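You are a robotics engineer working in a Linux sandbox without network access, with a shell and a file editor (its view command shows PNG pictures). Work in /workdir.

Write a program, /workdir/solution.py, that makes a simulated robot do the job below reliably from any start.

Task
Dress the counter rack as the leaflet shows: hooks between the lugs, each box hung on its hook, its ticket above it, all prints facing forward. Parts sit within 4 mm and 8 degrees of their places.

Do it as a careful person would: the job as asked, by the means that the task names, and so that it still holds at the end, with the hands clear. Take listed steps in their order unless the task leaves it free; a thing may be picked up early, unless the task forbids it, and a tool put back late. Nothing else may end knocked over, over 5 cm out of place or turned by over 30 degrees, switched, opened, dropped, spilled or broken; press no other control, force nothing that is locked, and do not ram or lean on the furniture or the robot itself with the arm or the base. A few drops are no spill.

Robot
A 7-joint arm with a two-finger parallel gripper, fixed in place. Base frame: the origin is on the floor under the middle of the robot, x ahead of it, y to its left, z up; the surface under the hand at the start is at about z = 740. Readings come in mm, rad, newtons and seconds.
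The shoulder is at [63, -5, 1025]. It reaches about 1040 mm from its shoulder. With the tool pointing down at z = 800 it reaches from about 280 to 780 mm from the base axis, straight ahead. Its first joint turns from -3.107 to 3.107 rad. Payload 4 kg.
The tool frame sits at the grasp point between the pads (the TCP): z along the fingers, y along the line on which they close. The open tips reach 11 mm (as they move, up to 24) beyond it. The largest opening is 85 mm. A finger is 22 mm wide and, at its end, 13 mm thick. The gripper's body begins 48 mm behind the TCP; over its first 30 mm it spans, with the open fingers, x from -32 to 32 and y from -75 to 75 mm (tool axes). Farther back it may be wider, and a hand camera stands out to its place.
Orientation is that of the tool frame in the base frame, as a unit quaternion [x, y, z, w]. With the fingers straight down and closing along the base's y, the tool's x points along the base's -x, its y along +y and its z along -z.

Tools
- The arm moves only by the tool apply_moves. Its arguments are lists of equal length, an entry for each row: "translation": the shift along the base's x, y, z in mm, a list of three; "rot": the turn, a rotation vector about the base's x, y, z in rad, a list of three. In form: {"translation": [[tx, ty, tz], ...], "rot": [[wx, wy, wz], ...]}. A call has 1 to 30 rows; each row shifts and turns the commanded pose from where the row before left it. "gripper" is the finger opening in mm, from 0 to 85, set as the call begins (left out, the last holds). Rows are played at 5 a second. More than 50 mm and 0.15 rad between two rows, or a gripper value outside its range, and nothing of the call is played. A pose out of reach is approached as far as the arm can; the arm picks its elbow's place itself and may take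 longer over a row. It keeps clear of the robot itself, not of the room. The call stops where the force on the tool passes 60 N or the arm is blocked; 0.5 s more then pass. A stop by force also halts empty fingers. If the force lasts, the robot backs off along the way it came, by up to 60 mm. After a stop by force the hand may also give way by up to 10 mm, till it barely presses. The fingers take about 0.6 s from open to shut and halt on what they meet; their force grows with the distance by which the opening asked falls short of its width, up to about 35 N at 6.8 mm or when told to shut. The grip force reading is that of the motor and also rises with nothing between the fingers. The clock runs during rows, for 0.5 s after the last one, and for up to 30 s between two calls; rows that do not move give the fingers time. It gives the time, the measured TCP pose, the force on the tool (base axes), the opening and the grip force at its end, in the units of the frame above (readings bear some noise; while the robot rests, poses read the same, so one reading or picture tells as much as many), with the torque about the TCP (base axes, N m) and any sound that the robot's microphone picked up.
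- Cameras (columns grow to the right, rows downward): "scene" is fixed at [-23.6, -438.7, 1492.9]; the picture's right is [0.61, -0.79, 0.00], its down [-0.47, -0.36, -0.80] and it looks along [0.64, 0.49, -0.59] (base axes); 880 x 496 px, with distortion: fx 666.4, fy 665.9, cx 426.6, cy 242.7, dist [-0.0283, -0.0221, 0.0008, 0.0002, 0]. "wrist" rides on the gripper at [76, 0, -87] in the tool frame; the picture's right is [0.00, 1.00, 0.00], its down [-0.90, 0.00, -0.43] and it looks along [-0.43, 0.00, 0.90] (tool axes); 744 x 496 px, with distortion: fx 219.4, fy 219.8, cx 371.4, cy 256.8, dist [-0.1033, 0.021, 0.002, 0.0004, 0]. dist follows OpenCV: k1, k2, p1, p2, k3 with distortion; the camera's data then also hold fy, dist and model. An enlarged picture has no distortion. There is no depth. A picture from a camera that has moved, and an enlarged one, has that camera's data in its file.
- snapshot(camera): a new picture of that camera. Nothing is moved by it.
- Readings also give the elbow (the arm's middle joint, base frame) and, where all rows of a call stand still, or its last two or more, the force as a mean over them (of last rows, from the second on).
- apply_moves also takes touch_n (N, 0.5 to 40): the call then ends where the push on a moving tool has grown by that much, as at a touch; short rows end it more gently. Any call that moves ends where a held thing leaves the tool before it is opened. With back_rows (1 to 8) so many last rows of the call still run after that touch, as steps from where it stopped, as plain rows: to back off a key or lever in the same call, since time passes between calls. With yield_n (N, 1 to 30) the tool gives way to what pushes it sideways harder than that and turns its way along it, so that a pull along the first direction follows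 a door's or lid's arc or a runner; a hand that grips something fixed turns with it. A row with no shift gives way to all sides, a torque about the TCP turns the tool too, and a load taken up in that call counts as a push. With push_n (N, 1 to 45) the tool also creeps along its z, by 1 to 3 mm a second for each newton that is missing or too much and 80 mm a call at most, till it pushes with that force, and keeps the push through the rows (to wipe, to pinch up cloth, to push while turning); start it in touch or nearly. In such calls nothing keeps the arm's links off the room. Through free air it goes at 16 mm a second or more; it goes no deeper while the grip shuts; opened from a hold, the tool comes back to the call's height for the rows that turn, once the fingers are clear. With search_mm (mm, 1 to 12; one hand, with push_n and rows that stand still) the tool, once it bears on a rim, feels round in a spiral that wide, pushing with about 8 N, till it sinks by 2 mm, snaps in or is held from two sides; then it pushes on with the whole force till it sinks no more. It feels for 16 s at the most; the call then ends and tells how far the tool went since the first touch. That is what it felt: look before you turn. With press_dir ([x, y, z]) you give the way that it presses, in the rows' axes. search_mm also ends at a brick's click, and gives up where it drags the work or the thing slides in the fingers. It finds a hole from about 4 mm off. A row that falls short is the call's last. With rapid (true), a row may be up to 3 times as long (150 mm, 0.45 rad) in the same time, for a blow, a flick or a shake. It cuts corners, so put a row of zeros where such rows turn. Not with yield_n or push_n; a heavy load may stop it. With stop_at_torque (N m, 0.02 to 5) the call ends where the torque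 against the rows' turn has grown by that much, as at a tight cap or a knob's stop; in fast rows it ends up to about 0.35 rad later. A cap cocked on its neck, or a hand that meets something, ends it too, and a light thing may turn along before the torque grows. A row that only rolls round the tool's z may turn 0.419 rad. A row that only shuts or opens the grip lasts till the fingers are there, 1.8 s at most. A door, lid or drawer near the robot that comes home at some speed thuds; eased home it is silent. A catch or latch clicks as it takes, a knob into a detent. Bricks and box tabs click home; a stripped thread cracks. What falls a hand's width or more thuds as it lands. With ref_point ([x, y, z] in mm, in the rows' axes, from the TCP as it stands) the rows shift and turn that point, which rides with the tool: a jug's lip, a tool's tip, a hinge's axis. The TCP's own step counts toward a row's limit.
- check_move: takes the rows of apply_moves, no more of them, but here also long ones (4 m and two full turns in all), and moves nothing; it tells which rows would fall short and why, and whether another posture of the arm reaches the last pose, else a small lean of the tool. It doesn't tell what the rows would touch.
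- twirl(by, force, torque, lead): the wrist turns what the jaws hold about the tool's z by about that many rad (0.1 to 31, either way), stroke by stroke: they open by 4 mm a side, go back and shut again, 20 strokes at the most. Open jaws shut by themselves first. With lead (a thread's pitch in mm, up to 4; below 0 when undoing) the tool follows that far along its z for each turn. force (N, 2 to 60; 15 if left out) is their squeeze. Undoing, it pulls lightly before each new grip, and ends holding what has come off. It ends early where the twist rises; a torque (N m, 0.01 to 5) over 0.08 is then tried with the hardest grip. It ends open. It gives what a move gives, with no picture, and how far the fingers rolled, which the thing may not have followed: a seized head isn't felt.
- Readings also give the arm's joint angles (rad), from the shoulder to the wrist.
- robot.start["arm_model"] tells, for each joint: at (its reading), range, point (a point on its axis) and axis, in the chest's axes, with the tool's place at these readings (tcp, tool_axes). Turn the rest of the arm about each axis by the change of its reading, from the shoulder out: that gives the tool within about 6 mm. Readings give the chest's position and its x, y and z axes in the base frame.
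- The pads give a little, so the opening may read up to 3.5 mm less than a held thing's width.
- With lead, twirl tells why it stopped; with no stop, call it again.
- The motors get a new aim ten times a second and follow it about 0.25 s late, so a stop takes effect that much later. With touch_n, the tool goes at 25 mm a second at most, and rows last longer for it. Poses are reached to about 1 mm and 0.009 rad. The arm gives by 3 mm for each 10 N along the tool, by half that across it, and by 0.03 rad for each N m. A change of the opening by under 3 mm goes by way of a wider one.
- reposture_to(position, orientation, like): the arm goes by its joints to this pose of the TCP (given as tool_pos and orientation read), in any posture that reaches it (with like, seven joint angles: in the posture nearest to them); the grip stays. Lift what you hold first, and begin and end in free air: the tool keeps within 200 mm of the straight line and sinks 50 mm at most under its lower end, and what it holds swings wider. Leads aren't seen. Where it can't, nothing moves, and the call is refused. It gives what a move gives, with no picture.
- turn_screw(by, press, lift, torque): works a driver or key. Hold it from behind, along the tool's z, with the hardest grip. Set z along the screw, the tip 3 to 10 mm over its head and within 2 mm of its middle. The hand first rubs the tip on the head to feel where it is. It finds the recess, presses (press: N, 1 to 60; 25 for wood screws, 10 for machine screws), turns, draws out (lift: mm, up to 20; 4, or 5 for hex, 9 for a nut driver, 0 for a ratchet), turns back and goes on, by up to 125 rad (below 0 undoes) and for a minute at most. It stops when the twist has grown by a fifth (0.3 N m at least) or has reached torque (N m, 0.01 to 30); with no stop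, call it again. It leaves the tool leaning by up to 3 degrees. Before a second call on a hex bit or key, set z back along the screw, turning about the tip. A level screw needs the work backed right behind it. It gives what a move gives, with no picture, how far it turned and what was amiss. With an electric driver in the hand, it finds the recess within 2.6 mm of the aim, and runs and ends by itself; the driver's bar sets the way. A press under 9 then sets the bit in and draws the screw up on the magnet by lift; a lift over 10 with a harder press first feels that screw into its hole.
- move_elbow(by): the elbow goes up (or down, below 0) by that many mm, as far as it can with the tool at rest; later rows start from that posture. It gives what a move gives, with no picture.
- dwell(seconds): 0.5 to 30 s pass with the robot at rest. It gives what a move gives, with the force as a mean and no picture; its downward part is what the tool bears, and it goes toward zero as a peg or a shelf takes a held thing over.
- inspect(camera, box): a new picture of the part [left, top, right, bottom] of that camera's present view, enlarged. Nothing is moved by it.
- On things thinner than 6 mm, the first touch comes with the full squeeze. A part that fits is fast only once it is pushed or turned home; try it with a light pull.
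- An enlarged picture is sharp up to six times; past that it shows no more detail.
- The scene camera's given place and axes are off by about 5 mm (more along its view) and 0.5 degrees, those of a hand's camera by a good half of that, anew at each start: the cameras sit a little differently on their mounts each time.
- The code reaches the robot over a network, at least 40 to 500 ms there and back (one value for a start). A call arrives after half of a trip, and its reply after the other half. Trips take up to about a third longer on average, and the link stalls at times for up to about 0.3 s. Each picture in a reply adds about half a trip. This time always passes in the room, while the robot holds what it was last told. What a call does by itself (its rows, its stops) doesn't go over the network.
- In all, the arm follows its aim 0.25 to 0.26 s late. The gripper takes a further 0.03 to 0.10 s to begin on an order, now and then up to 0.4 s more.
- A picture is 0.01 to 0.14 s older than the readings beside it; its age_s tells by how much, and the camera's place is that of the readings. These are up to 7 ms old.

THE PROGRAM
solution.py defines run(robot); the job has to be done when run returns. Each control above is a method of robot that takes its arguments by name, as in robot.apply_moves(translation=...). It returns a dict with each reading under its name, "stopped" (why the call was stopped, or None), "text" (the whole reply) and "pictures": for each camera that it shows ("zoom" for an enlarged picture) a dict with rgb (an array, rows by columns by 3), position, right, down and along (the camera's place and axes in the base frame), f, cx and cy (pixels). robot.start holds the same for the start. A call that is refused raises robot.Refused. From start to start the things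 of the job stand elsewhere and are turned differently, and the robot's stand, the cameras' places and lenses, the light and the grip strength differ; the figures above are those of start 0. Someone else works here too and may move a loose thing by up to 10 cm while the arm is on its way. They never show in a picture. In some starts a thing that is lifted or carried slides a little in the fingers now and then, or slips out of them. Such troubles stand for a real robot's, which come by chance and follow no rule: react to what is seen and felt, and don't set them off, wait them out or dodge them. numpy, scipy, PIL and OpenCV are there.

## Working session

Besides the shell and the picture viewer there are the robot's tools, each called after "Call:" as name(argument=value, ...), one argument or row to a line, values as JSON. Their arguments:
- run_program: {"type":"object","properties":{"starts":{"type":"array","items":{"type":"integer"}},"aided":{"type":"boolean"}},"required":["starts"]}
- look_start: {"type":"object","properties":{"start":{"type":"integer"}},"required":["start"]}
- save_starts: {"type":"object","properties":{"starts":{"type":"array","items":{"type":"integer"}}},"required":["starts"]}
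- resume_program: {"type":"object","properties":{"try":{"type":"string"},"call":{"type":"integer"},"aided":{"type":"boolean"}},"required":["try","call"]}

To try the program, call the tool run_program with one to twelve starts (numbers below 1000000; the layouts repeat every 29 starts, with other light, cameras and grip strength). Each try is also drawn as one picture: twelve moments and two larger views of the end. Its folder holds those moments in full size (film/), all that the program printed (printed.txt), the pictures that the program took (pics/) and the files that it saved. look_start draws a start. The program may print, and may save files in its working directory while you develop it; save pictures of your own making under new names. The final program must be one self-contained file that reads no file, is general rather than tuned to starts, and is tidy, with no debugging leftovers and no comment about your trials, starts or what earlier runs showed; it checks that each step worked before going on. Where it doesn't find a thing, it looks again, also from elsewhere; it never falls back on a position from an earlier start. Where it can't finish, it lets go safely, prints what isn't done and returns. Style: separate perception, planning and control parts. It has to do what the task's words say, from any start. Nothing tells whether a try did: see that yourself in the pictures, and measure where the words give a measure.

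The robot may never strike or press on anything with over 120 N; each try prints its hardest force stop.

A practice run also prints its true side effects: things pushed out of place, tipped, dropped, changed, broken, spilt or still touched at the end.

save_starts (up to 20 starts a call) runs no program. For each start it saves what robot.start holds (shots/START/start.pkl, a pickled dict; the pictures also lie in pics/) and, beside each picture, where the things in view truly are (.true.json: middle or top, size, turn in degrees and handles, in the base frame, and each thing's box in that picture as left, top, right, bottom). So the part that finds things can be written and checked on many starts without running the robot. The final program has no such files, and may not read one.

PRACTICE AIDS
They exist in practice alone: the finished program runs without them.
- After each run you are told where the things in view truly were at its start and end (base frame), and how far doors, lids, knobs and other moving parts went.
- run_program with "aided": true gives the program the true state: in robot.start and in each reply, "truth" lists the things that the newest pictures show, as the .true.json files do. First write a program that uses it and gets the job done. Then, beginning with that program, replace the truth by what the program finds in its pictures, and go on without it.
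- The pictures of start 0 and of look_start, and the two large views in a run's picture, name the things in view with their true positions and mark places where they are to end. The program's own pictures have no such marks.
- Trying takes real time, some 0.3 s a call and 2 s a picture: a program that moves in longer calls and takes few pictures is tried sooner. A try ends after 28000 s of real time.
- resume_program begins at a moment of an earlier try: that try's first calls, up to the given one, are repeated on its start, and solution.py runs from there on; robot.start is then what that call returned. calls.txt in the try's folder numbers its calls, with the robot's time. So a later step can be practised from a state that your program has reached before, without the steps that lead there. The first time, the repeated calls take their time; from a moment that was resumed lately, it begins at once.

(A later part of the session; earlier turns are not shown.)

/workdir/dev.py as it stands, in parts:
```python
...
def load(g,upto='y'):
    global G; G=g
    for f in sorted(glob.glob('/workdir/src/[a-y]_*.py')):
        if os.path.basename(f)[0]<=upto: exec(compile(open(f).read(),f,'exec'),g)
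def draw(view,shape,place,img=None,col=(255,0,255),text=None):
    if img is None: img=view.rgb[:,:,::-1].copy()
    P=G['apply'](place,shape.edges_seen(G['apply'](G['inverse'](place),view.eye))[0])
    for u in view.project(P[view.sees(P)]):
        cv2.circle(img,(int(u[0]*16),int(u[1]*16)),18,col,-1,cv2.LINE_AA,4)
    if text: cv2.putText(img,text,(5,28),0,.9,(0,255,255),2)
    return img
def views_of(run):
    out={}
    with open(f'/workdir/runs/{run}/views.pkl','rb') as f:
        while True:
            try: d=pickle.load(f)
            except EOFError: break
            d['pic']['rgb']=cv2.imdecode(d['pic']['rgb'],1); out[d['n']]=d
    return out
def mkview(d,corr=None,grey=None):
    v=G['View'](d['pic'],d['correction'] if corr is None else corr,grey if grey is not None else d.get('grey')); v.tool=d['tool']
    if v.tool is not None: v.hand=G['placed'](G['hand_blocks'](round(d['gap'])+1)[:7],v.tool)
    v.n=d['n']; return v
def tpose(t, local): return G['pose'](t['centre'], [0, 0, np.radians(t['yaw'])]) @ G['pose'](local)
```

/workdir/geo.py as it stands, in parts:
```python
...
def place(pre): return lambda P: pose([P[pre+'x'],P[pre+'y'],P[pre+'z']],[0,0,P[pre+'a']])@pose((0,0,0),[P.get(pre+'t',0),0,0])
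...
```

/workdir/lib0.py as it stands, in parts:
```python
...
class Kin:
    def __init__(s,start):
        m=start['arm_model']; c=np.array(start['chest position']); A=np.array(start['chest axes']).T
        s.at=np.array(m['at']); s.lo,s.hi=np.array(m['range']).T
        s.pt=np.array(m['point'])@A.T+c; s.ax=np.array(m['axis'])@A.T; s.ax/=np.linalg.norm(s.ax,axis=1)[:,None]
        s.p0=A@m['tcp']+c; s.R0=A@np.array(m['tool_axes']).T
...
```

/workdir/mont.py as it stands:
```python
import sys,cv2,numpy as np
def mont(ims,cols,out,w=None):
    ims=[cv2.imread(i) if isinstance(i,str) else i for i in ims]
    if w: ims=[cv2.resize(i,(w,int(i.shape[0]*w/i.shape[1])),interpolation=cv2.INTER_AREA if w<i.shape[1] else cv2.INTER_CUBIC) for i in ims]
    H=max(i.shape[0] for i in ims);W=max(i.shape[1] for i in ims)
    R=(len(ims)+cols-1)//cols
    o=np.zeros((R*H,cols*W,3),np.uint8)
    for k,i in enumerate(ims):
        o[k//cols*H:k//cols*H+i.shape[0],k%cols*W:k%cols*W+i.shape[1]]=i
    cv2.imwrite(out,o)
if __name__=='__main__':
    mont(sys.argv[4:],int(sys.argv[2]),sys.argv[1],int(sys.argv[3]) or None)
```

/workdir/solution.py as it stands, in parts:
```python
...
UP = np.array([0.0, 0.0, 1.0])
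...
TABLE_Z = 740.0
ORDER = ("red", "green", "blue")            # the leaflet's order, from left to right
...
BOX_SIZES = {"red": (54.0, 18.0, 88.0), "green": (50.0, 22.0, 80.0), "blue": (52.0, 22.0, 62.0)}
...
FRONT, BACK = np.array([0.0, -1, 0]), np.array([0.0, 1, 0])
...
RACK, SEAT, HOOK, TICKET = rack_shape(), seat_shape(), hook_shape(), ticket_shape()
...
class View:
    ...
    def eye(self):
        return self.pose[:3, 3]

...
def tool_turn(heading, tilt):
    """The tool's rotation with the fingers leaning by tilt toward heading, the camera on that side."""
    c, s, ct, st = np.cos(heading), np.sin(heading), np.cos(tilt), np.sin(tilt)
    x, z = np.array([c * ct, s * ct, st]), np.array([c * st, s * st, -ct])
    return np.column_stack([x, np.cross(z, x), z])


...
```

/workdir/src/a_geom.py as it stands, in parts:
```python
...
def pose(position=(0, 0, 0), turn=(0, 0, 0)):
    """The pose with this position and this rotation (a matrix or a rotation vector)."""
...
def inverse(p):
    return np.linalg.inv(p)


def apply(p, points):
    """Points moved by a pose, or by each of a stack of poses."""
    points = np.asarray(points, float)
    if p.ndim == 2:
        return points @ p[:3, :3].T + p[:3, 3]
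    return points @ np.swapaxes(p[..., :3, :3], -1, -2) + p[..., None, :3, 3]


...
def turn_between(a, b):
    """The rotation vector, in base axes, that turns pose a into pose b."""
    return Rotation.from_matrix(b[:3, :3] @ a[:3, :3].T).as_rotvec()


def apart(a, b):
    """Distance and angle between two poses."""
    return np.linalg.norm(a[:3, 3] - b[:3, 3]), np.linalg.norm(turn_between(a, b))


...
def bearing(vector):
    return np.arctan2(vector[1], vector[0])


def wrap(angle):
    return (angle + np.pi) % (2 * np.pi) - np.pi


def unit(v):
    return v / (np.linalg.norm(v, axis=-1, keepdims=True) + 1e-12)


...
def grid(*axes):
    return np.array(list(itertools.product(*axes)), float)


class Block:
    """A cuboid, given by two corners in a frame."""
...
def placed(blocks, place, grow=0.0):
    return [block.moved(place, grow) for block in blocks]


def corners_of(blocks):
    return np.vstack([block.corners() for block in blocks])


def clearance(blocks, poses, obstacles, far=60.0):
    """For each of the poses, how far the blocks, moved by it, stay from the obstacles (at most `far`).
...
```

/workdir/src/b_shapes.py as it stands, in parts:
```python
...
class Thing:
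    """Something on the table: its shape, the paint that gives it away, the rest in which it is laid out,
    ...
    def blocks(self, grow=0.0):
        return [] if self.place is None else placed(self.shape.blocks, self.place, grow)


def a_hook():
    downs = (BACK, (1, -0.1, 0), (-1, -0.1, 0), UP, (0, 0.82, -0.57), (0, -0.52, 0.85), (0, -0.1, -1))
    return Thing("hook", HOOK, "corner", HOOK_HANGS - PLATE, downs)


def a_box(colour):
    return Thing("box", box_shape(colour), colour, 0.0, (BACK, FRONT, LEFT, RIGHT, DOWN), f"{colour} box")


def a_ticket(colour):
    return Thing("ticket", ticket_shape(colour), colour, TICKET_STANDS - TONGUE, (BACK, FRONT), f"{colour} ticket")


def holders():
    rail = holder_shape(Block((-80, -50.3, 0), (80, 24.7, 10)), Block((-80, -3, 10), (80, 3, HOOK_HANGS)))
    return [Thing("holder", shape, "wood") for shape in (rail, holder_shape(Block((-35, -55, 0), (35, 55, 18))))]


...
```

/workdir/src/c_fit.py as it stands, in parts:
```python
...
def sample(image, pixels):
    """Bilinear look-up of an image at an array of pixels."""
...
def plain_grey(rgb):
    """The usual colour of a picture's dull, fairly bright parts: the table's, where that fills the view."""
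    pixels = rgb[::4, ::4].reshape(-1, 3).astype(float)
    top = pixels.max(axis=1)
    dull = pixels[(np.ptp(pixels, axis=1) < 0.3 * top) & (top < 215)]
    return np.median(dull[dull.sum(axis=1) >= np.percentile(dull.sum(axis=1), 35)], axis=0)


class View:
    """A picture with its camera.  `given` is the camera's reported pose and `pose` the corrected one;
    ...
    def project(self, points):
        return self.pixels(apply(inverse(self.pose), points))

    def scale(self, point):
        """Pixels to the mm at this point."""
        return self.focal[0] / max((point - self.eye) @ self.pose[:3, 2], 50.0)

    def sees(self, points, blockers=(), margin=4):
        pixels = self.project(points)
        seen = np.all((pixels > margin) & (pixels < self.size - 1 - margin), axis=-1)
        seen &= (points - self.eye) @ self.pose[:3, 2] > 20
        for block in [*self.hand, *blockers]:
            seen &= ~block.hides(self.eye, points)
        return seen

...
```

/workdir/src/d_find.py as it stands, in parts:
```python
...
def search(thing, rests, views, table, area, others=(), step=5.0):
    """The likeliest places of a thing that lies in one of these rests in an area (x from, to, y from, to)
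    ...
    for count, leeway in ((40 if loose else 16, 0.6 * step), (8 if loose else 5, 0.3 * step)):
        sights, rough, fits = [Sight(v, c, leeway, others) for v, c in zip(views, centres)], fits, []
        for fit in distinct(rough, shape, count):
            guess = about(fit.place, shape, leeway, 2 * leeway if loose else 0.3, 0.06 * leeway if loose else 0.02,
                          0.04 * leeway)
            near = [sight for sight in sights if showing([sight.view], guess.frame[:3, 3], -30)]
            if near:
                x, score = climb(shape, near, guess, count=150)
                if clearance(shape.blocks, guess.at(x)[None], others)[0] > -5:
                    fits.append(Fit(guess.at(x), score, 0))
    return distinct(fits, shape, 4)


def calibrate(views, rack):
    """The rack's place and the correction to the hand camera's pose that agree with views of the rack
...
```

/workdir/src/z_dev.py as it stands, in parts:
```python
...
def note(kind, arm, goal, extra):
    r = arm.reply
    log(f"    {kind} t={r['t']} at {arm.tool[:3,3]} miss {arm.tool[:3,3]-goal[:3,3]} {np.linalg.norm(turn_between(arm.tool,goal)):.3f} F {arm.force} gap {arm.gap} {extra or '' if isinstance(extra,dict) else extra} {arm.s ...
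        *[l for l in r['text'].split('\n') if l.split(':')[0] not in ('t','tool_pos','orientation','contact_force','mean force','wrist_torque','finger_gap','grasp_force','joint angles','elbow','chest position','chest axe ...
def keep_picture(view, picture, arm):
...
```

```bash
cd /workdir && cat > tmp/f2.py <<'E'
# calibration from rough rack
import sys; sys.path.insert(0,'/workdir')
from dev import *; load(globals(),'d')
out={}
for run in ['009_start0']+[f'010_start{i}' for i in range(1,9)]+['012_start0','013_start9','013_start10','013_start11']:
    s=int(run.split('start')[1]); V=views_of(run)
    d=pickle.load(open(f'shots/{s}/start.pkl','rb'))
    th=Thing('rack',RACK,'yellow'); th.laid_out=pose((0,68,0))
    rough=search(th,[th.laid_out],[View(d['pictures']['scene'])],pose((0,0,TABLE_Z)),(-1000,1000,-1000,1000),step=10.)[0].place
    rough=pose([*rough[:2,3],TABLE_Z],bearing(rough[:3,0])*UP)
    grey=plain_grey(V[5]['pic']['rgb']); t0=time.time()
    views=[mkview(V[n],np.eye(4),grey) for n in (1,2,3)]
    rack,corr,sup=calibrate(views,rough)
    t=[t for n in V for t in V[n]['truth'] if t['name']=='counter rack'][0]
    e=inverse(tpose(t,(0,22.5,-95)))@rack
    print(run,(inverse(rack)@rough)[:2,3],e[:3,3],f'{np.degrees(bearing(e[:3,0])):.2f}','corr',corr[:3,3],turn_between(np.eye(4),corr)*1000,'old',V[5]['correction'][:3,3],f'{sup:.2f} {time.time()-t0:.1f}s',grey,[plain_grey(v.rgb)[1] for v in views])
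    out[run]=(rack,corr)
pickle.dump(out,open('tmp/calib.pkl','wb'))
E
python3 tmp/f2.py
```

```text
009_start0 [ 13.79 -20.49] [0.35 0.16 0.03] -0.02 corr [ 2.06 -1.87  2.38] [-1.99 -2.91  3.06] old [ 2.04 -1.84  2.69] 0.98 3.2s [144. 143. 132.] [np.float64(106.0), np.float64(102.0), np.float64(127.0)]
010_start1 [-4.87 -1.6 ] [-0.15 -0.22  0.01] -0.04 corr [-3.93 -1.91  1.26] [ 2.25 -1.31  1.36] old [-3.92 -1.94  1.29] 0.96 3.3s [117. 112. 104.] [np.float64(90.0), np.float64(99.0), np.float64(108.0)]
010_start2 [ -6.47 -16.66] [-0.6   0.16  0.02] 0.09 corr [-0.3   0.57  1.92] [2.9  4.   3.13] old [-0.27  0.56  1.95] 0.98 3.4s [129. 122. 120.] [np.float64(101.0), np.float64(102.0), np.float64(137.0)]
010_start3 [10.04 -4.73] [-0.24  0.17 -0.  ] 0.04 corr [ 0.99 -1.61 -0.12] [-2.19 -1.14 -2.41] old [ 0.95 -1.63 -0.11] 0.98 2.8s [151. 142. 129.] [np.float64(116.0), np.float64(109.0), np.float64(135.0)]
010_start4 [-13.68 -12.29] [-0.59 -1.27 -0.03] 0.05 corr [ 1.52 -3.51 -3.17] [3.47 1.51 1.06] old [ 1.57 -3.5  -3.2 ] 0.95 2.7s [113. 109. 104.] [np.float64(98.0), np.float64(103.0), np.float64(117.0)]
010_start5 [-13.98 -18.59] [ 0.1  -0.05  0.05] -0.00 corr [1.31 1.69 5.57] [-6.73  0.97  4.14] old [1.37 1.69 5.62] 0.98 3.4s [133. 129. 126.] [np.float64(92.0), np.float64(98.0), np.float64(120.0)]
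010_start6 [-9.   4.2] [-0.19  0.77 -0.04] -0.15 corr [ 0.23  3.89 -3.25] [-3.98  3.8   0.78] old [-4.    1.23 -3.83] 0.98 3.6s [109. 105. 102.] [np.float64(118.0), np.float64(112.0), np.float64(135.0)]
010_start7 [ 7.74 -1.49] [-0.77  1.07  0.02] -0.11 corr [-1.05  0.2   2.11] [-2.38  3.39  2.91] old [-0.99  0.17  2.14] 0.98 3.1s [120. 121. 119.] [np.float64(98.0), np.float64(95.0), np.float64(121.0)]
010_start8 [6.08 0.63] [-0.89  0.64 -0.04] 0.16 corr [-2.43  1.36 -3.52] [ 0.37  1.15 -0.51] old [-2.39  1.37 -3.56] 0.95 3.7s [125. 124. 123.] [np.float64(124.0), np.float64(136.0), np.float64(155.0)]
012_start0 [ 13.95 -20.5 ] [0.15 0.14 0.02] 0.14 corr [ 2.05 -2.01  2.41] [-1.99 -2.41  0.49] old [ 2.05 -2.01  2.43] 0.98 2.9s [157. 156. 145.] [np.float64(106.0), np.float64(102.0), np.float64(127.0)]
013_start9 [10.68 -1.24] [ 0.25 -0.75 -0.03] 0.06 corr [ 0.09 -1.64 -3.35] [ 1.07 -1.27 -3.55] old [ 0.05 -1.63 -3.38] 0.98 2.8s [129. 135. 134.] [np.float64(97.0), np.float64(103.0), np.float64(128.0)]
013_start10 [22.86  6.25] [-0.74  0.41 -0.02] 0.01 corr [-0.4  1.  -2.3] [ 0.41 -1.33  1.4 ] old [-0.32  0.98 -2.3 ] 0.98 3.5s [132. 132. 120.] [np.float64(126.0), np.float64(116.0), np.float64(129.0)]
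013_start11 [0.83 1.81] [-0.38 -0.22 -0.06] 0.05 corr [ 1.87  0.2  -6.39] [ 3.11 -5.1  -0.07] old [ 1.89  0.21 -6.46] 0.94 3.6s [123. 129. 130.] [np.float64(114.0), np.float64(107.0), np.float64(113.0)]
```

```bash
cd /workdir && cat > tmp/f3.py <<'E'
import sys; sys.path.insert(0,'/workdir')
from dev import *; load(globals(),'d')
C=pickle.load(open('tmp/calib.pkl','rb'))
NAME={'hook':'display hook','red box':'crayon box','green box':'chalk box','blue box':'paper clip box'}
def centre(th,p):
    c=corners_of(th.shape.blocks); return apply(p,(c.min(0)+c.max(0))/2) if th.kind!='hook' else apply(p,(0,-31.8,-8.5))
fallen=len(sys.argv)>1; ims=[]
for run in ['012_start0','013_start9','013_start10','013_start11']:
    V=views_of(run); rack,corr=C[run]; ns=range(13,18) if fallen else range(4,9)
    grey=np.median([plain_grey(V[n]['pic']['rgb']) for n in ns],axis=0)
    views=[mkview(V[n],corr,grey) for n in ns]
    T=V[18 if fallen else 9]['truth']+[t for n in ns for t in V[n]['truth']]
    things=[a_box(c) for c in ORDER]+holders()+[a_ticket(c) for c in ORDER]+[a_hook() for _ in range(3)]
    print(run,grey)
    for th in things:
        t0=time.time(); others=placed(RACK.blocks[:4],rack)+[b for o in things for b in o.blocks()]
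        f=search(th,th.fallen if fallen and th.fallen else [th.laid_out],views,rack,(-440,365,-290,270),others)
        if not f: print(th.name,'none'); continue
        th.place=f[0].place; c=centre(th,th.place)
        tt=[t for t in T if (th.kind in t['name'] if th.kind in('ticket','holder') else t['name']==NAME[th.name])]
        t=min(tt,key=lambda t:np.linalg.norm(t['centre']-c))
        print(f"  {th.name:13s}",c-t['centre'],f"yaw {np.degrees(wrap(bearing(th.place[:3,0])-np.radians(t['yaw']))):.0f} tilt {np.degrees(np.arccos(th.place[2,2])):.0f}/{t['tilt']}",np.array([x.score for x in f]),f'{time.time()-t0:.1f}s')
    for v in (views[1],views[3]):
        img=None
        for th in things:
            if th.place is not None: img=draw(v,th.shape,th.place,img)
        ims.append(img)
mont(ims,2,'tmp/m.jpg',744)
E
python3 tmp/f3.py
```

```text
012_start0 [151. 151. 139.]
  red box       [ 1.86 -0.02 -0.12] yaw 1 tilt 0/0 [0.9  0.82 0.46 0.44] 8.1s
  green box     [ 0.63 -0.6   0.4 ] yaw 1 tilt 0/0 [0.84 0.79 0.44 0.4 ] 3.7s
  blue box      [ 0.45 -0.79  0.3 ] yaw -179 tilt 0/0 [1.   1.   0.33 0.31] 3.2s
  holder        [ 1.36  0.23 -0.06] yaw -1 tilt 1/0 [0.7  0.58 0.45 0.36] 5.3s
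  holder        [1.32 0.2  0.  ] yaw 180 tilt 1/0 [0.61 0.61] 2.4s
  red ticket    [-72.85  35.71   0.05] yaw 68 tilt 2/3 [0.8  0.28] 1.4s
  green ticket  [-65.27  28.     1.05] yaw -113 tilt 1/3 [0.75 0.37 0.29 0.28] 2.3s
  blue ticket   [-240.18  173.09   -0.23] yaw 14 tilt 1/3 [0.86 0.78 0.72] 2.3s
  hook          [0.72 0.15 0.06] yaw -0 tilt 1/1 [0.74 0.73 0.71 0.64] 3.6s
  hook          [ 1.26  0.06 -0.02] yaw 0 tilt 1/1 [0.73 0.71 0.65 0.62] 3.8s
  hook          [ 0.68  0.34 -0.42] yaw -0 tilt 2/1 [0.71 0.62 0.49 0.39] 3.9s
013_start9 [122. 128. 128.]
  red box       [-0.27 -0.04  0.04] yaw -0 tilt 0/0 [0.79 0.7  0.45 0.41] 4.9s
  green box     [ 0.06  0.35 -0.1 ] yaw 0 tilt 0/0 [0.82 0.75 0.48 0.47] 2.4s
  blue box      [-0.15 -0.19  0.19] yaw 0 tilt 1/0 [0.82 0.76 0.33 0.29] 2.9s
  holder        [ 0.15 -0.4   0.08] yaw -0 tilt 1/0 [0.68 0.46 0.45 0.41] 6.9s
  holder        [ 1.28  0.54 -0.2 ] yaw -0 tilt 2/0 [0.66 0.66 0.44] 2.8s
  red ticket    [-156.22  -70.09   -0.22] yaw -161 tilt 1/3 [0.82 0.76 0.69 0.69] 1.7s
  green ticket  [-338.62  519.18    0.13] yaw -46 tilt 2/3 [0.68 0.63 0.61 0.59] 1.7s
  blue ticket   [-314.21  494.99    0.33] yaw -51 tilt 2/3 [0.5  0.46 0.31 0.24] 2.5s
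  hook          [0.27 0.23 0.46] yaw 0 tilt 1/1 [0.76 0.75 0.74 0.71] 5.1s
  hook          [ 0.48 -0.03  0.33] yaw 0 tilt 1/1 [0.75 0.74 0.71 0.66] 4.5s
  hook          [298.25 293.24   1.41] yaw -3 tilt 3/1 [0.74 0.71 0.61 0.51] 4.7s
013_start10 [125. 125. 114.]
  red box       [-0.64  0.51  0.04] yaw 1 tilt 0/0 [0.95 0.92] 5.6s
  green box     [ 0.26  1.45 -0.25] yaw 1 tilt 0/0 [0.86 0.81 0.51 0.24] 3.1s
  blue box      [-1.16  0.72 -0.01] yaw 179 tilt 0/0 [0.98 0.98 0.61 0.5 ] 2.5s
  holder        [-0.47  0.88 -0.17] yaw 0 tilt 0/0 [0.74 0.63 0.54 0.49] 9.0s
  holder        [-1.1   0.51  0.09] yaw -180 tilt 1/0 [0.77 0.76] 3.4s
  red ticket    [-192.74   62.15   -0.09] yaw -4 tilt 2/3 [0.8  0.74 0.53] 2.3s
  green ticket  [-163.6   146.43   -0.05] yaw -26 tilt 3/3 [0.25] 2.0s
  blue ticket   [-302.21   99.39   -0.12] yaw -15 tilt 2/3 [0.86 0.72 0.69 0.64] 1.8s
  hook          [-0.43  1.18  0.24] yaw -0 tilt 1/1 [0.86 0.84 0.83 0.7 ] 4.6s
  hook          [0.07 0.45 0.75] yaw 1 tilt 1/1 [0.84 0.83 0.69 0.63] 4.9s
  hook          [-0.22  1.33  0.18] yaw 0 tilt 1/1 [0.83 0.63 0.35] 4.3s
013_start11 [113. 120. 121.]
  red box       [0.74 0.15 0.  ] yaw 0 tilt 1/0 [0.87 0.81 0.21 0.17] 5.2s
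  green box     [-0.13 -0.17 -0.07] yaw 0 tilt 0/0 [0.88 0.8 ] 2.9s
  blue box      [-0.08 -0.35 -0.02] yaw -1 tilt 0/0 [0.94 0.92] 3.2s
  holder        [-0.19  1.14  0.  ] yaw -0 tilt 0/0 [0.7  0.5  0.48 0.4 ] 7.8s
  holder        [-0.25  0.3   0.2 ] yaw -0 tilt 0/0 [0.71 0.7 ] 3.3s
  red ticket    [-71.03 101.46  -0.31] yaw -142 tilt 2/3 [0.61 0.29 0.08 0.07] 2.2s
green ticket none
  blue ticket   [-121.38  219.9    -0.37] yaw -40 tilt 1/3 [0.76 0.62 0.61] 2.0s
  hook          [0.02 0.45 0.14] yaw -0 tilt 1/1 [0.76 0.76 0.71 0.63] 4.0s
  hook          [-0.23  0.19 -0.02] yaw -1 tilt 1/1 [0.76 0.71 0.63 0.6 ] 3.4s
  hook          [-0.33  0.34  0.13] yaw -1 tilt 1/1 [0.71 0.6  0.41 0.39] 3.5s
```

```bash
cd /workdir && cat > tmp/f4.py <<'E'
# rectified faces of boxes
import sys; sys.path.insert(0,'/workdir')
from dev import *; load(globals(),'d')
C=pickle.load(open('tmp/calib.pkl','rb'))
NAME={'red':'crayon box','green':'chalk box','blue':'paper clip box'}
best={}
for run in C:
    if run=='010_start6': continue
    V=views_of(run); rack,corr=C[run]
    for n,d in V.items():
        if run[:3] in('012','013') and n>8: continue
        for c,name in NAME.items():
            for t in d['truth'] or []:
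                if t['name']!=name or t['tilt']>1: continue
                w,dd,h=BOX_SIZES[c]; p=tpose(t,(0,0,(h+26)/2-26))
                if abs(p[2,3]-740-h)>1: continue
                v=mkview(d,corr,np.ones(3)*128)
                for side in (-1,1):
                    mid=apply(p,(0,side*dd/2,-h/2)); q=side*p[:3,1]@unit(v.eye-mid)*v.scale(mid)
                    if v.sees(apply(p,[(a,side*dd/2,b) for a in(-w/2,w/2) for b in (0,-h)])).all() and q>0.3:
                        g=grid(np.arange(26,-90,-.4),np.arange(-30,30,.4)); P=np.c_[-side*g[:,1],np.full(len(g),side*dd/2),g[:,0]]
                        best.setdefault((c,side),[]).append((q,sample(v.rgb,v.project(apply(p,P))).reshape(-1,150,3)[:,:,::-1]))
ims=[]
for side in(-1,1):
  for c in NAME:
    b=sorted(best.get((c,side),[]),key=lambda a:-a[0]); print(c,side,len(b),[round(x[0],2) for x in b[:3]])
    ims+=[b[0][1],b[len(b)//3][1],b[2*len(b)//3][1]]
mont(ims,9,'tmp/m.jpg')
E
python3 tmp/f4.py
```

```text
red -1 8 [np.float64(0.62), np.float64(0.53), np.float64(0.46)]
green -1 11 [np.float64(0.56), np.float64(0.49), np.float64(0.43)]
blue -1 2 [np.float64(0.32), np.float64(0.3)]
red 1 19 [np.float64(1.15), np.float64(1.15), np.float64(1.12)]
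green 1 18 [np.float64(1.11), np.float64(1.11), np.float64(1.06)]
blue 1 26 [np.float64(1.44), np.float64(1.3), np.float64(1.28)]
```

View /workdir/tmp/m.jpg

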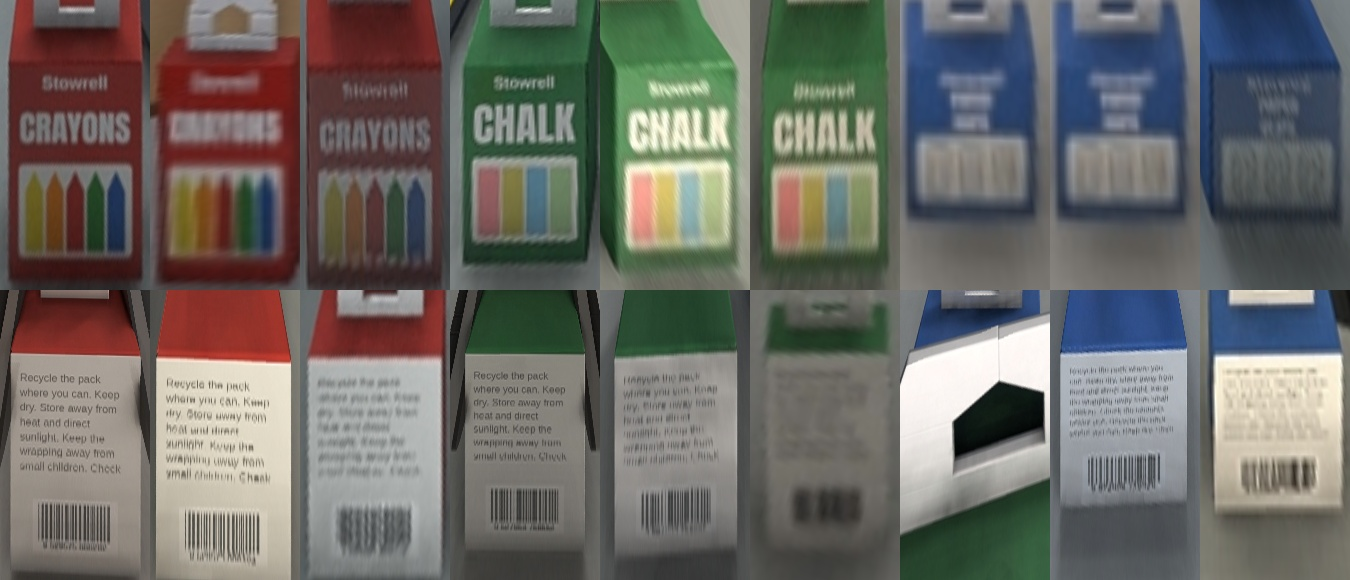

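```bash
cd /workdir && python3 - <<'E'
s=open('src/d_find.py').read()
s=s.replace("clearance(shape.blocks, guess.at(x)[None], others)[0] > -5","clearance(shape.blocks[:1], guess.at(x)[None], others)[0] > -4")
open('src/d_find.py','w').write(s)
s=open('tmp/f3.py').read()
s=s.replace("        f=search(th,th.fallen if fallen and th.fallen else [th.laid_out],views,rack,(-440,365,-290,270),others)\n",
"""        if th.kind=='holder' and fallen: th.place=H[run][things.index(th)]; continue
        if fallen: f=search(th,th.fallen,views,rack,(-440,365,-290,270),others)
        elif th.kind=='hook': f=search(th,[th.laid_out],views,things[3].place,(-80,80,-10,11),others)
        elif th.kind=='ticket': f=search(th,[th.laid_out],views,things[4].place,(-10,11,-50,50),others)
        else: f=search(th,[th.laid_out],views,rack,(-440,365,-290,270),others)
""").replace("ims=[]\n","ims=[]; H=pickle.load(open('tmp/H.pkl','rb')) if fallen else {}\n",1).replace("    for v in (views[1]","    H[run]=[t.place for t in things]\n    for v in (views[1]")
s=s.replace("th.kind in t['name'] if th.kind in('ticket','holder')","t['name'].endswith(th.kind) if th.kind in('ticket','holder')")
s+="if not fallen: pickle.dump(H,open('tmp/H.pkl','wb'))\n"
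open('tmp/f3.py','w').write(s)
E
python3 tmp/f3.py | grep -v -e box -e holder; python3 tmp/f3.py 1
```

```text
012_start0 [151. 151. 139.]
  red ticket    [ 0.26 -0.28 -0.26] yaw 1 tilt 2/3 [0.79 0.58 0.5  0.35] 1.1s
green ticket none
  blue ticket   [-0.22  0.86  0.59] yaw 1 tilt 3/3 [0.78 0.5  0.34 0.31] 1.1s
  hook          [ 0.84  0.32 -0.36] yaw -0 tilt 1/1 [0.74 0.73 0.71 0.64] 1.4s
  hook          [1.15 0.21 0.17] yaw -0 tilt 1/1 [0.73 0.71 0.64 0.62] 1.5s
  hook          [0.28 0.36 0.21] yaw -0 tilt 0/1 [0.71 0.62 0.4  0.35] 1.7s
013_start9 [122. 128. 128.]
  red ticket    [-0.39 -0.78 -0.09] yaw 0 tilt 2/3 [0.76 0.61 0.54 0.42] 1.5s
green ticket none
  blue ticket   [-0.47  0.2  -1.34] yaw 0 tilt 3/3 [0.82 0.57 0.55 0.52] 1.5s
  hook          [0.66 0.46 0.11] yaw -1 tilt 1/1 [0.76 0.76 0.71 0.67] 2.0s
  hook          [0.25 0.19 0.15] yaw -0 tilt 1/1 [0.76 0.71 0.66 0.6 ] 2.0s
  hook          [-0.33 -0.    0.02] yaw -0 tilt 1/1 [0.71 0.6  0.37] 2.6s
013_start10 [125. 125. 114.]
  red ticket    [-0.47  0.93  0.16] yaw -0 tilt 2/3 [0.77 0.61 0.46 0.43] 1.1s
  green ticket  [-0.83  0.75  0.23] yaw 1 tilt 2/3 [0.67 0.51 0.25 0.15] 1.1s
  blue ticket   [ 0.14  0.56 -0.1 ] yaw -0 tilt 2/3 [0.79 0.68 0.18 0.17] 0.9s
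  hook          [-0.39  0.93  0.03] yaw -0 tilt 1/1 [0.86 0.84 0.83 0.7 ] 1.8s
  hook          [-0.33  0.72  0.64] yaw -0 tilt 0/1 [0.84 0.83 0.69 0.63] 1.6s
  hook          [-0.31  1.33  0.31] yaw 0 tilt 1/1 [0.83 0.63] 1.4s
013_start11 [113. 120. 121.]
  red ticket    [-0.15  0.55  0.  ] yaw 0 tilt 1/3 [0.78 0.53 0.36 0.15] 1.8s
  green ticket  [-0.49  0.27  0.11] yaw 0 tilt 2/3 [0.63 0.39 0.19 0.19] 1.2s
  blue ticket   [-0.12  0.06  0.03] yaw -1 tilt 2/3 [0.7  0.5  0.07 0.04] 1.3s
  hook          [-0.05  0.08  0.18] yaw -0 tilt 1/1 [0.77 0.76 0.71 0.63] 1.6s
  hook          [-0.23  0.41 -0.11] yaw -1 tilt 1/1 [0.76 0.71 0.63 0.61] 1.5s
  hook          [ 0.02  0.16 -0.18] yaw 0 tilt 1/1 [0.71 0.61 0.44 0.42] 1.3s
Still running in the background as job /tmp/bash_jobs.1000/8d6f65a984b3 (pid 2901).
```

View /workdir/tmp/m.jpg

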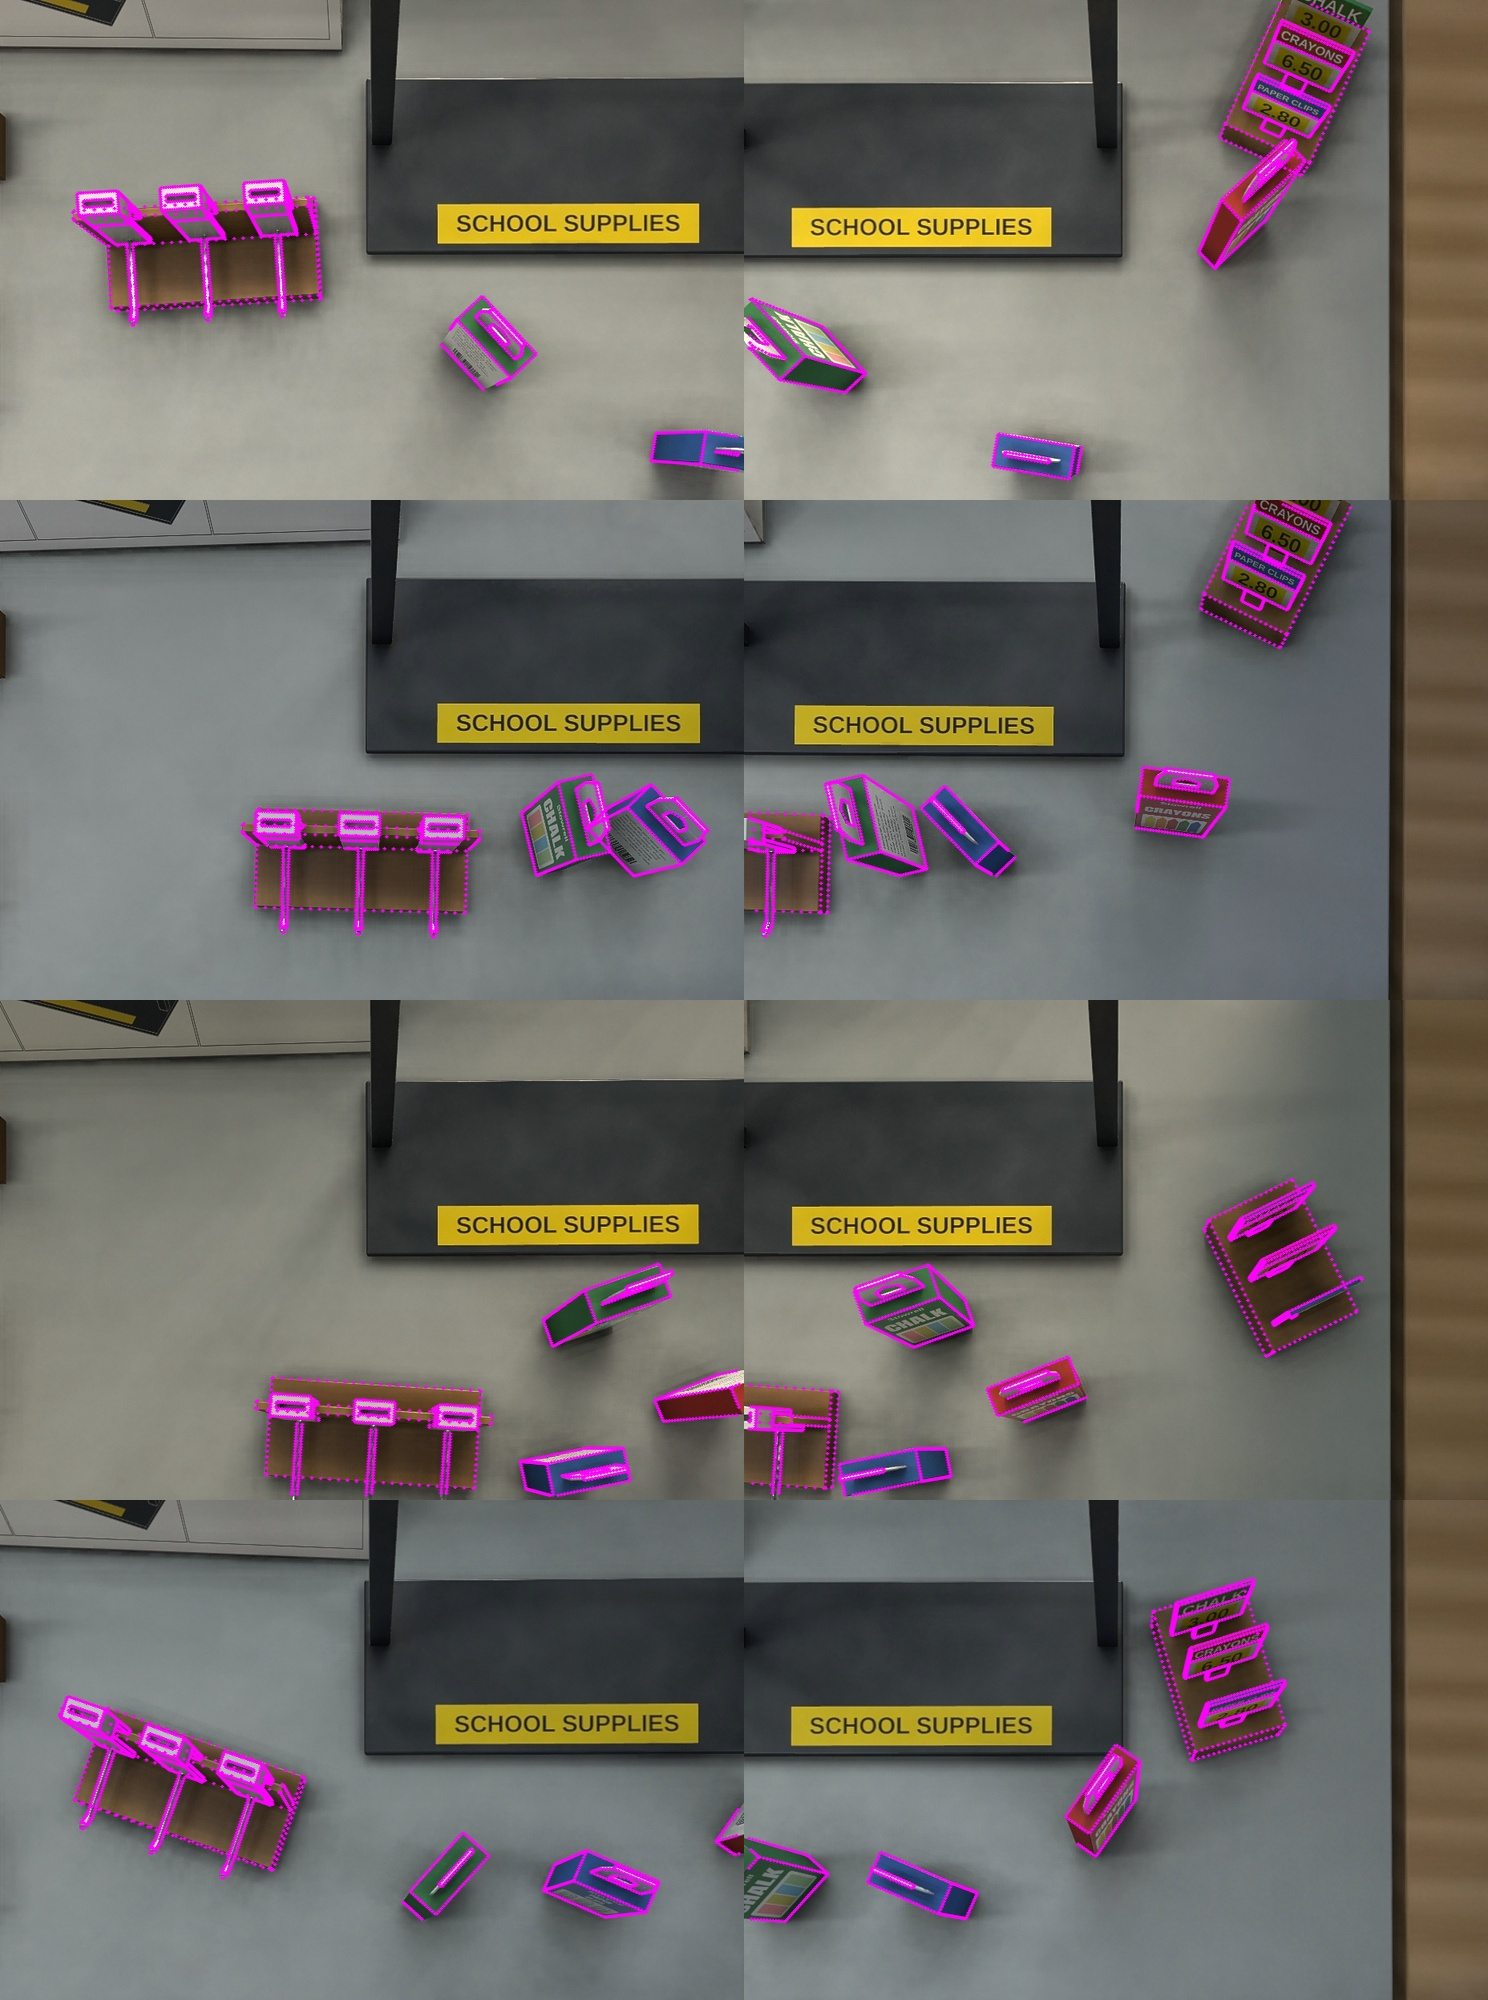

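```bash
cd /workdir && cat > src/k_arm.py <<'E'


# ======================================================================================
# Planning: the arm's postures
# ======================================================================================

def tool_turn(heading, tilt):
    """The tool's rotation with the fingers leaning by tilt toward heading, the camera on that side."""
    c, s, ct, st = np.cos(heading), np.sin(heading), np.cos(tilt), np.sin(tilt)
    x, z = np.array([c * ct, s * ct, st]), np.array([c * st, s * st, -ct])
    return np.column_stack([x, np.cross(z, x), z])


class Kinematics:
    """The arm as a shoulder, an elbow and a wrist, with its lengths taken from the robot's own model.
    The third joint swivels the elbow; for a given swivel the other joints follow in closed form."""

    SWIVELS = np.array([0.0, 0.35, -0.35, 0.7, -0.7, 1.1, -1.1])
    SENSES = np.array([UP, BACK, DOWN, BACK, DOWN, BACK, DOWN])

    def __init__(self, start):
        model = start["arm_model"]
        chest = pose(start["chest position"], np.array(start["chest axes"]).T)
        self.low, self.high = np.array(model["range"]).T
        points = apply(chest, np.vstack([model["point"], model["tcp"]]))
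        self.shoulder = np.array([*points[0, :2], points[1, 2]])
        turns = self._turns(np.array(model["at"]))
        upper, fore = (points[3] - self.shoulder) @ turns[2], (points[5] - points[3]) @ turns[3]
        aside = (points[2] - self.shoulder) @ turns[1][:, 1]
        self.upper, self.fore = upper[2], fore[2]
        self.offsets = aside, (points[5] - points[2]) @ turns[3][:, 1]
        self.hand = (points[7] - points[5]) @ turns[6][:, 2]

    def _turns(self, joints):
        turns = [Rotation.from_rotvec(joints[..., i, None] * self.SENSES[i]).as_matrix() for i in range(7)]
        return list(itertools.accumulate(turns, np.matmul))

    def _wrist(self, swivel, bend):
        """The wrist's place, seen from the shoulder with the first two joints at zero."""
        out, (a, b) = self.fore * np.sin(bend), self.offsets
        return np.stack([out * np.cos(swivel) + b * np.sin(swivel), a + b * np.cos(swivel) - out * np.sin(swivel),
                         self.upper + self.fore * np.cos(bend)], axis=-1)

    def tools(self, joints):
        """The tool's poses for rows of joint angles."""
        turns, out = self._turns(joints), np.tile(np.eye(4), (len(joints), 1, 1))
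        wrist = self.shoulder + (turns[1] @ self._wrist(joints[:, 2], joints[:, 3])[..., None])[..., 0]
        out[:, :3, :3], out[:, :3, 3] = turns[6] * (-1, -1, 1), wrist + self.hand * turns[6][..., 2]
        return out

    def joints(self, tools, swivel):
        """Joint angles for these poses of the tool; the elbow is straight where one is out of reach."""
        wrist, (a, b) = tools[:, :3, 3] - self.hand * tools[:, :3, 2] - self.shoulder, self.offsets
        rest = (wrist ** 2).sum(axis=1) - self.upper ** 2 - self.fore ** 2 - a * a - b * b - 2 * a * b * np.cos(swivel)
        along, across = 2 * self.fore * self.upper, -2 * self.fore * a * np.sin(swivel)
        bend = np.arctan2(across, along) + np.arccos(np.clip(rest / np.hypot(along, across), -1, 1))
        x, y, z = self._wrist(swivel, bend).T
        out = np.sqrt(np.maximum(wrist[:, 0] ** 2 + wrist[:, 1] ** 2 - y * y, 1.0))
        joints = np.zeros((len(tools), 7))
        joints[:, :4] = np.column_stack([bearing(wrist.T) - np.arctan2(y, out),
                                         np.arctan2(out, wrist[:, 2]) - np.arctan2(x, z), 0 * x + swivel, bend])
        m = np.swapaxes(self._turns(joints)[3], 1, 2) @ tools[:, :3, :3] * (-1, -1, 1)
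        side = np.where(m[:, 0, 2] < 0, -1, 1)
        joints[:, 4] = -np.arctan2(side * m[:, 1, 2], side * m[:, 0, 2])
        joints[:, 5] = side * np.arccos(np.clip(m[:, 2, 2], -1, 1))
        joints[:, 6] = -np.arctan2(side * m[:, 2, 1], -side * m[:, 2, 0])
        return wrap(joints)

    def strain(self, joints):
        """How awkward postures are: near a joint's end, stretched, with a straight wrist or the elbow aside."""
        room = np.minimum(joints - self.low, self.high - joints)
        strain = (0.5 * joints[:, 2] ** 2 + 8 * (np.maximum(0, 0.4 - room) ** 2).sum(axis=1)
                  + 8 * np.maximum(0, 0.35 - np.abs(joints[:, 5])) ** 2 + 3 * np.maximum(0, 0.75 - joints[:, 3]) ** 2)
        return np.where((room.min(axis=1) < 0.08) | (joints[:, 3] < 0.3), np.inf, strain)

    def posture(self, tools):
        """The strain of the easiest way to follow these poses, and its joint angles at each of them."""
        tools, count = np.array(tools), len(self.SWIVELS)
        joints = self.joints(np.tile(tools, (count, 1, 1)), np.repeat(self.SWIVELS, len(tools)))
        strain = self.strain(joints).reshape(count, -1).max(axis=1)
        joints = joints.reshape(count, -1, 7)
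        strain[np.abs(np.diff(joints, axis=1)).max(axis=(1, 2), initial=0) > 1.2] = np.inf
        return strain.min(), joints[strain.argmin()]
E
cat > tmp/k1.py <<'E'
import sys; sys.path.insert(0,'/workdir')
from dev import *; load(globals(),'k')
for s in (0,1,5,12,20):
    d=pickle.load(open(f'shots/{s}/start.pkl','rb')); K=Kinematics(d)
    q=np.array([d['joint angles']]); T=pose(d['tool_pos'],Rotation.from_quat(d['orientation']).as_matrix())
    print(K.shoulder,K.upper,K.fore,K.offsets,K.hand,apart(K.tools(q)[0],T),K.joints(T[None],q[:,2])-q)
rng=np.random.default_rng(0); q=rng.uniform([-2,0,-1,.3,-1.5,-2,-3],[2,1.2,1,2.4,1.5,2,3],(1000,7))
t0=time.time(); e=np.abs(K.joints(K.tools(q),q[:,2])-q).max(1); print(np.percentile(e,[50,90,99]),time.time()-t0)
t0=time.time(); print(K.posture([T,T,T]),time.time()-t0)
# clearance check
a=[Block((-1,-1,-1),(1,1,1))]; print(clearance(a,np.array([pose((5,0,0)),pose((5,0,0),(0,0,np.pi/4)),pose((1,0,0)),pose((500,0,0))]),a))
print(clearance(a,np.array([pose((500,0,0))]),a))
E
python3 tmp/k1.py; cat /tmp/bash_jobs.1000/8d6f65a984b3/stdout | tail -n +29
```

```text
[  60.1    0.1 1024.7] 420.73408184090675 314.35525115662625 (np.float64(-11.753003578372983), np.float64(12.96086271840633)) 309.50000314515324 (np.float64(0.562414286714093), np.float64(0.0007536999400357138)) [[ 0.  0.  0. -0. -0.  0. -0.]]
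[  60.    -0.1 1024.6] 420.78682521053025 314.418545712443 (np.float64(-11.747201186414554), np.float64(12.945388705057258)) 309.4999994837988 (np.float64(0.8772951692570277), np.float64(0.0012823265529569546)) [[ 0. -0. -0. -0.  0.  0. -0.]]
[  60.1     0.12 1024.8 ] 420.7766240570517 314.36492668636674 (np.float64(-11.704276123568881), np.float64(13.037958844387255)) 309.4999686337012 (np.float64(0.5333212621684649), np.float64(0.0012037596265938187)) [[ 0.  0.  0.  0. -0. -0. -0.]]
[  59.8    -0.11 1024.9 ] 420.7108240040922 314.3813821480439 (np.float64(-11.733255939065346), np.float64(12.796077003910732)) 309.5000084179359 (np.float64(0.32775164982771166), np.float64(0.0007191448884240185)) [[-0. -0.  0.  0.  0. -0. -0.]]
[  60.1    0.1 1024.8] 420.8155000772088 314.3308847426678 (np.float64(-11.75341817738143), np.float64(12.944216241008492)) 309.5001616139253 (np.float64(1.0266251127377568), np.float64(0.0029608754053668503)) [[ 0.  0. -0. -0. -0.  0.  0.]]
[0. 0. 0.] 0.002794504165649414
(np.float64(0.0), array([[1.44, 0.33, 0.  , 1.37, 0.  , 1.44, 1.7 ],
       [1.44, 0.33, 0.  , 1.37, 0.  , 1.44, 1.7 ],
       [1.44, 0.33, 0.  , 1.37, 0.  , 1.44, 1.7 ]])) 0.00047850608825683594
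[ 3.    2.59 -1.   60.  ]
[60.]
```

```bash
cd /workdir && for r in runs/009_start0 runs/010_start*; do echo $r $(grep -B6 "left the tool" $r/log.txt | grep -E "pic .* at" | tail -1 | cut -c1-22) "| hook z in hand:" $(grep -A2 -E "hook. (over)" $r/log.txt | grep "TRUE in" | sed 's/.*hand \[\(.*\)\] at.*/\1/' | awk '{print $3}'); done; cat /tmp/bash_jobs.1000/8d6f65a984b3/stdout | tail -n +29; cat /tmp/bash_jobs.1000/8d6f65a984b3/rc
```

```text
runs/009_start0 | hook z in hand:
runs/010_start1 | hook z in hand: 27.42 28. 28.05
runs/010_start2 | hook z in hand: 29.95 26.88 27.02
runs/010_start3 hook0 lifted pic 9 a | hook z in hand: 255.46 28.21 35.07
runs/010_start4 | hook z in hand: 27.15 27.42
runs/010_start5 hook1 lifted pic 14 | hook z in hand: 34.19 75.37 28.02
runs/010_start6 red lifted pic 24 at | hook z in hand: 25.65 26.19 29.58
runs/010_start7 | hook z in hand: 27.18 27.17
runs/010_start8 | hook z in hand: 27.78 27.02 27.56cat: /tmp/bash_jobs.1000/8d6f65a984b3/rc: No such file or directory
```

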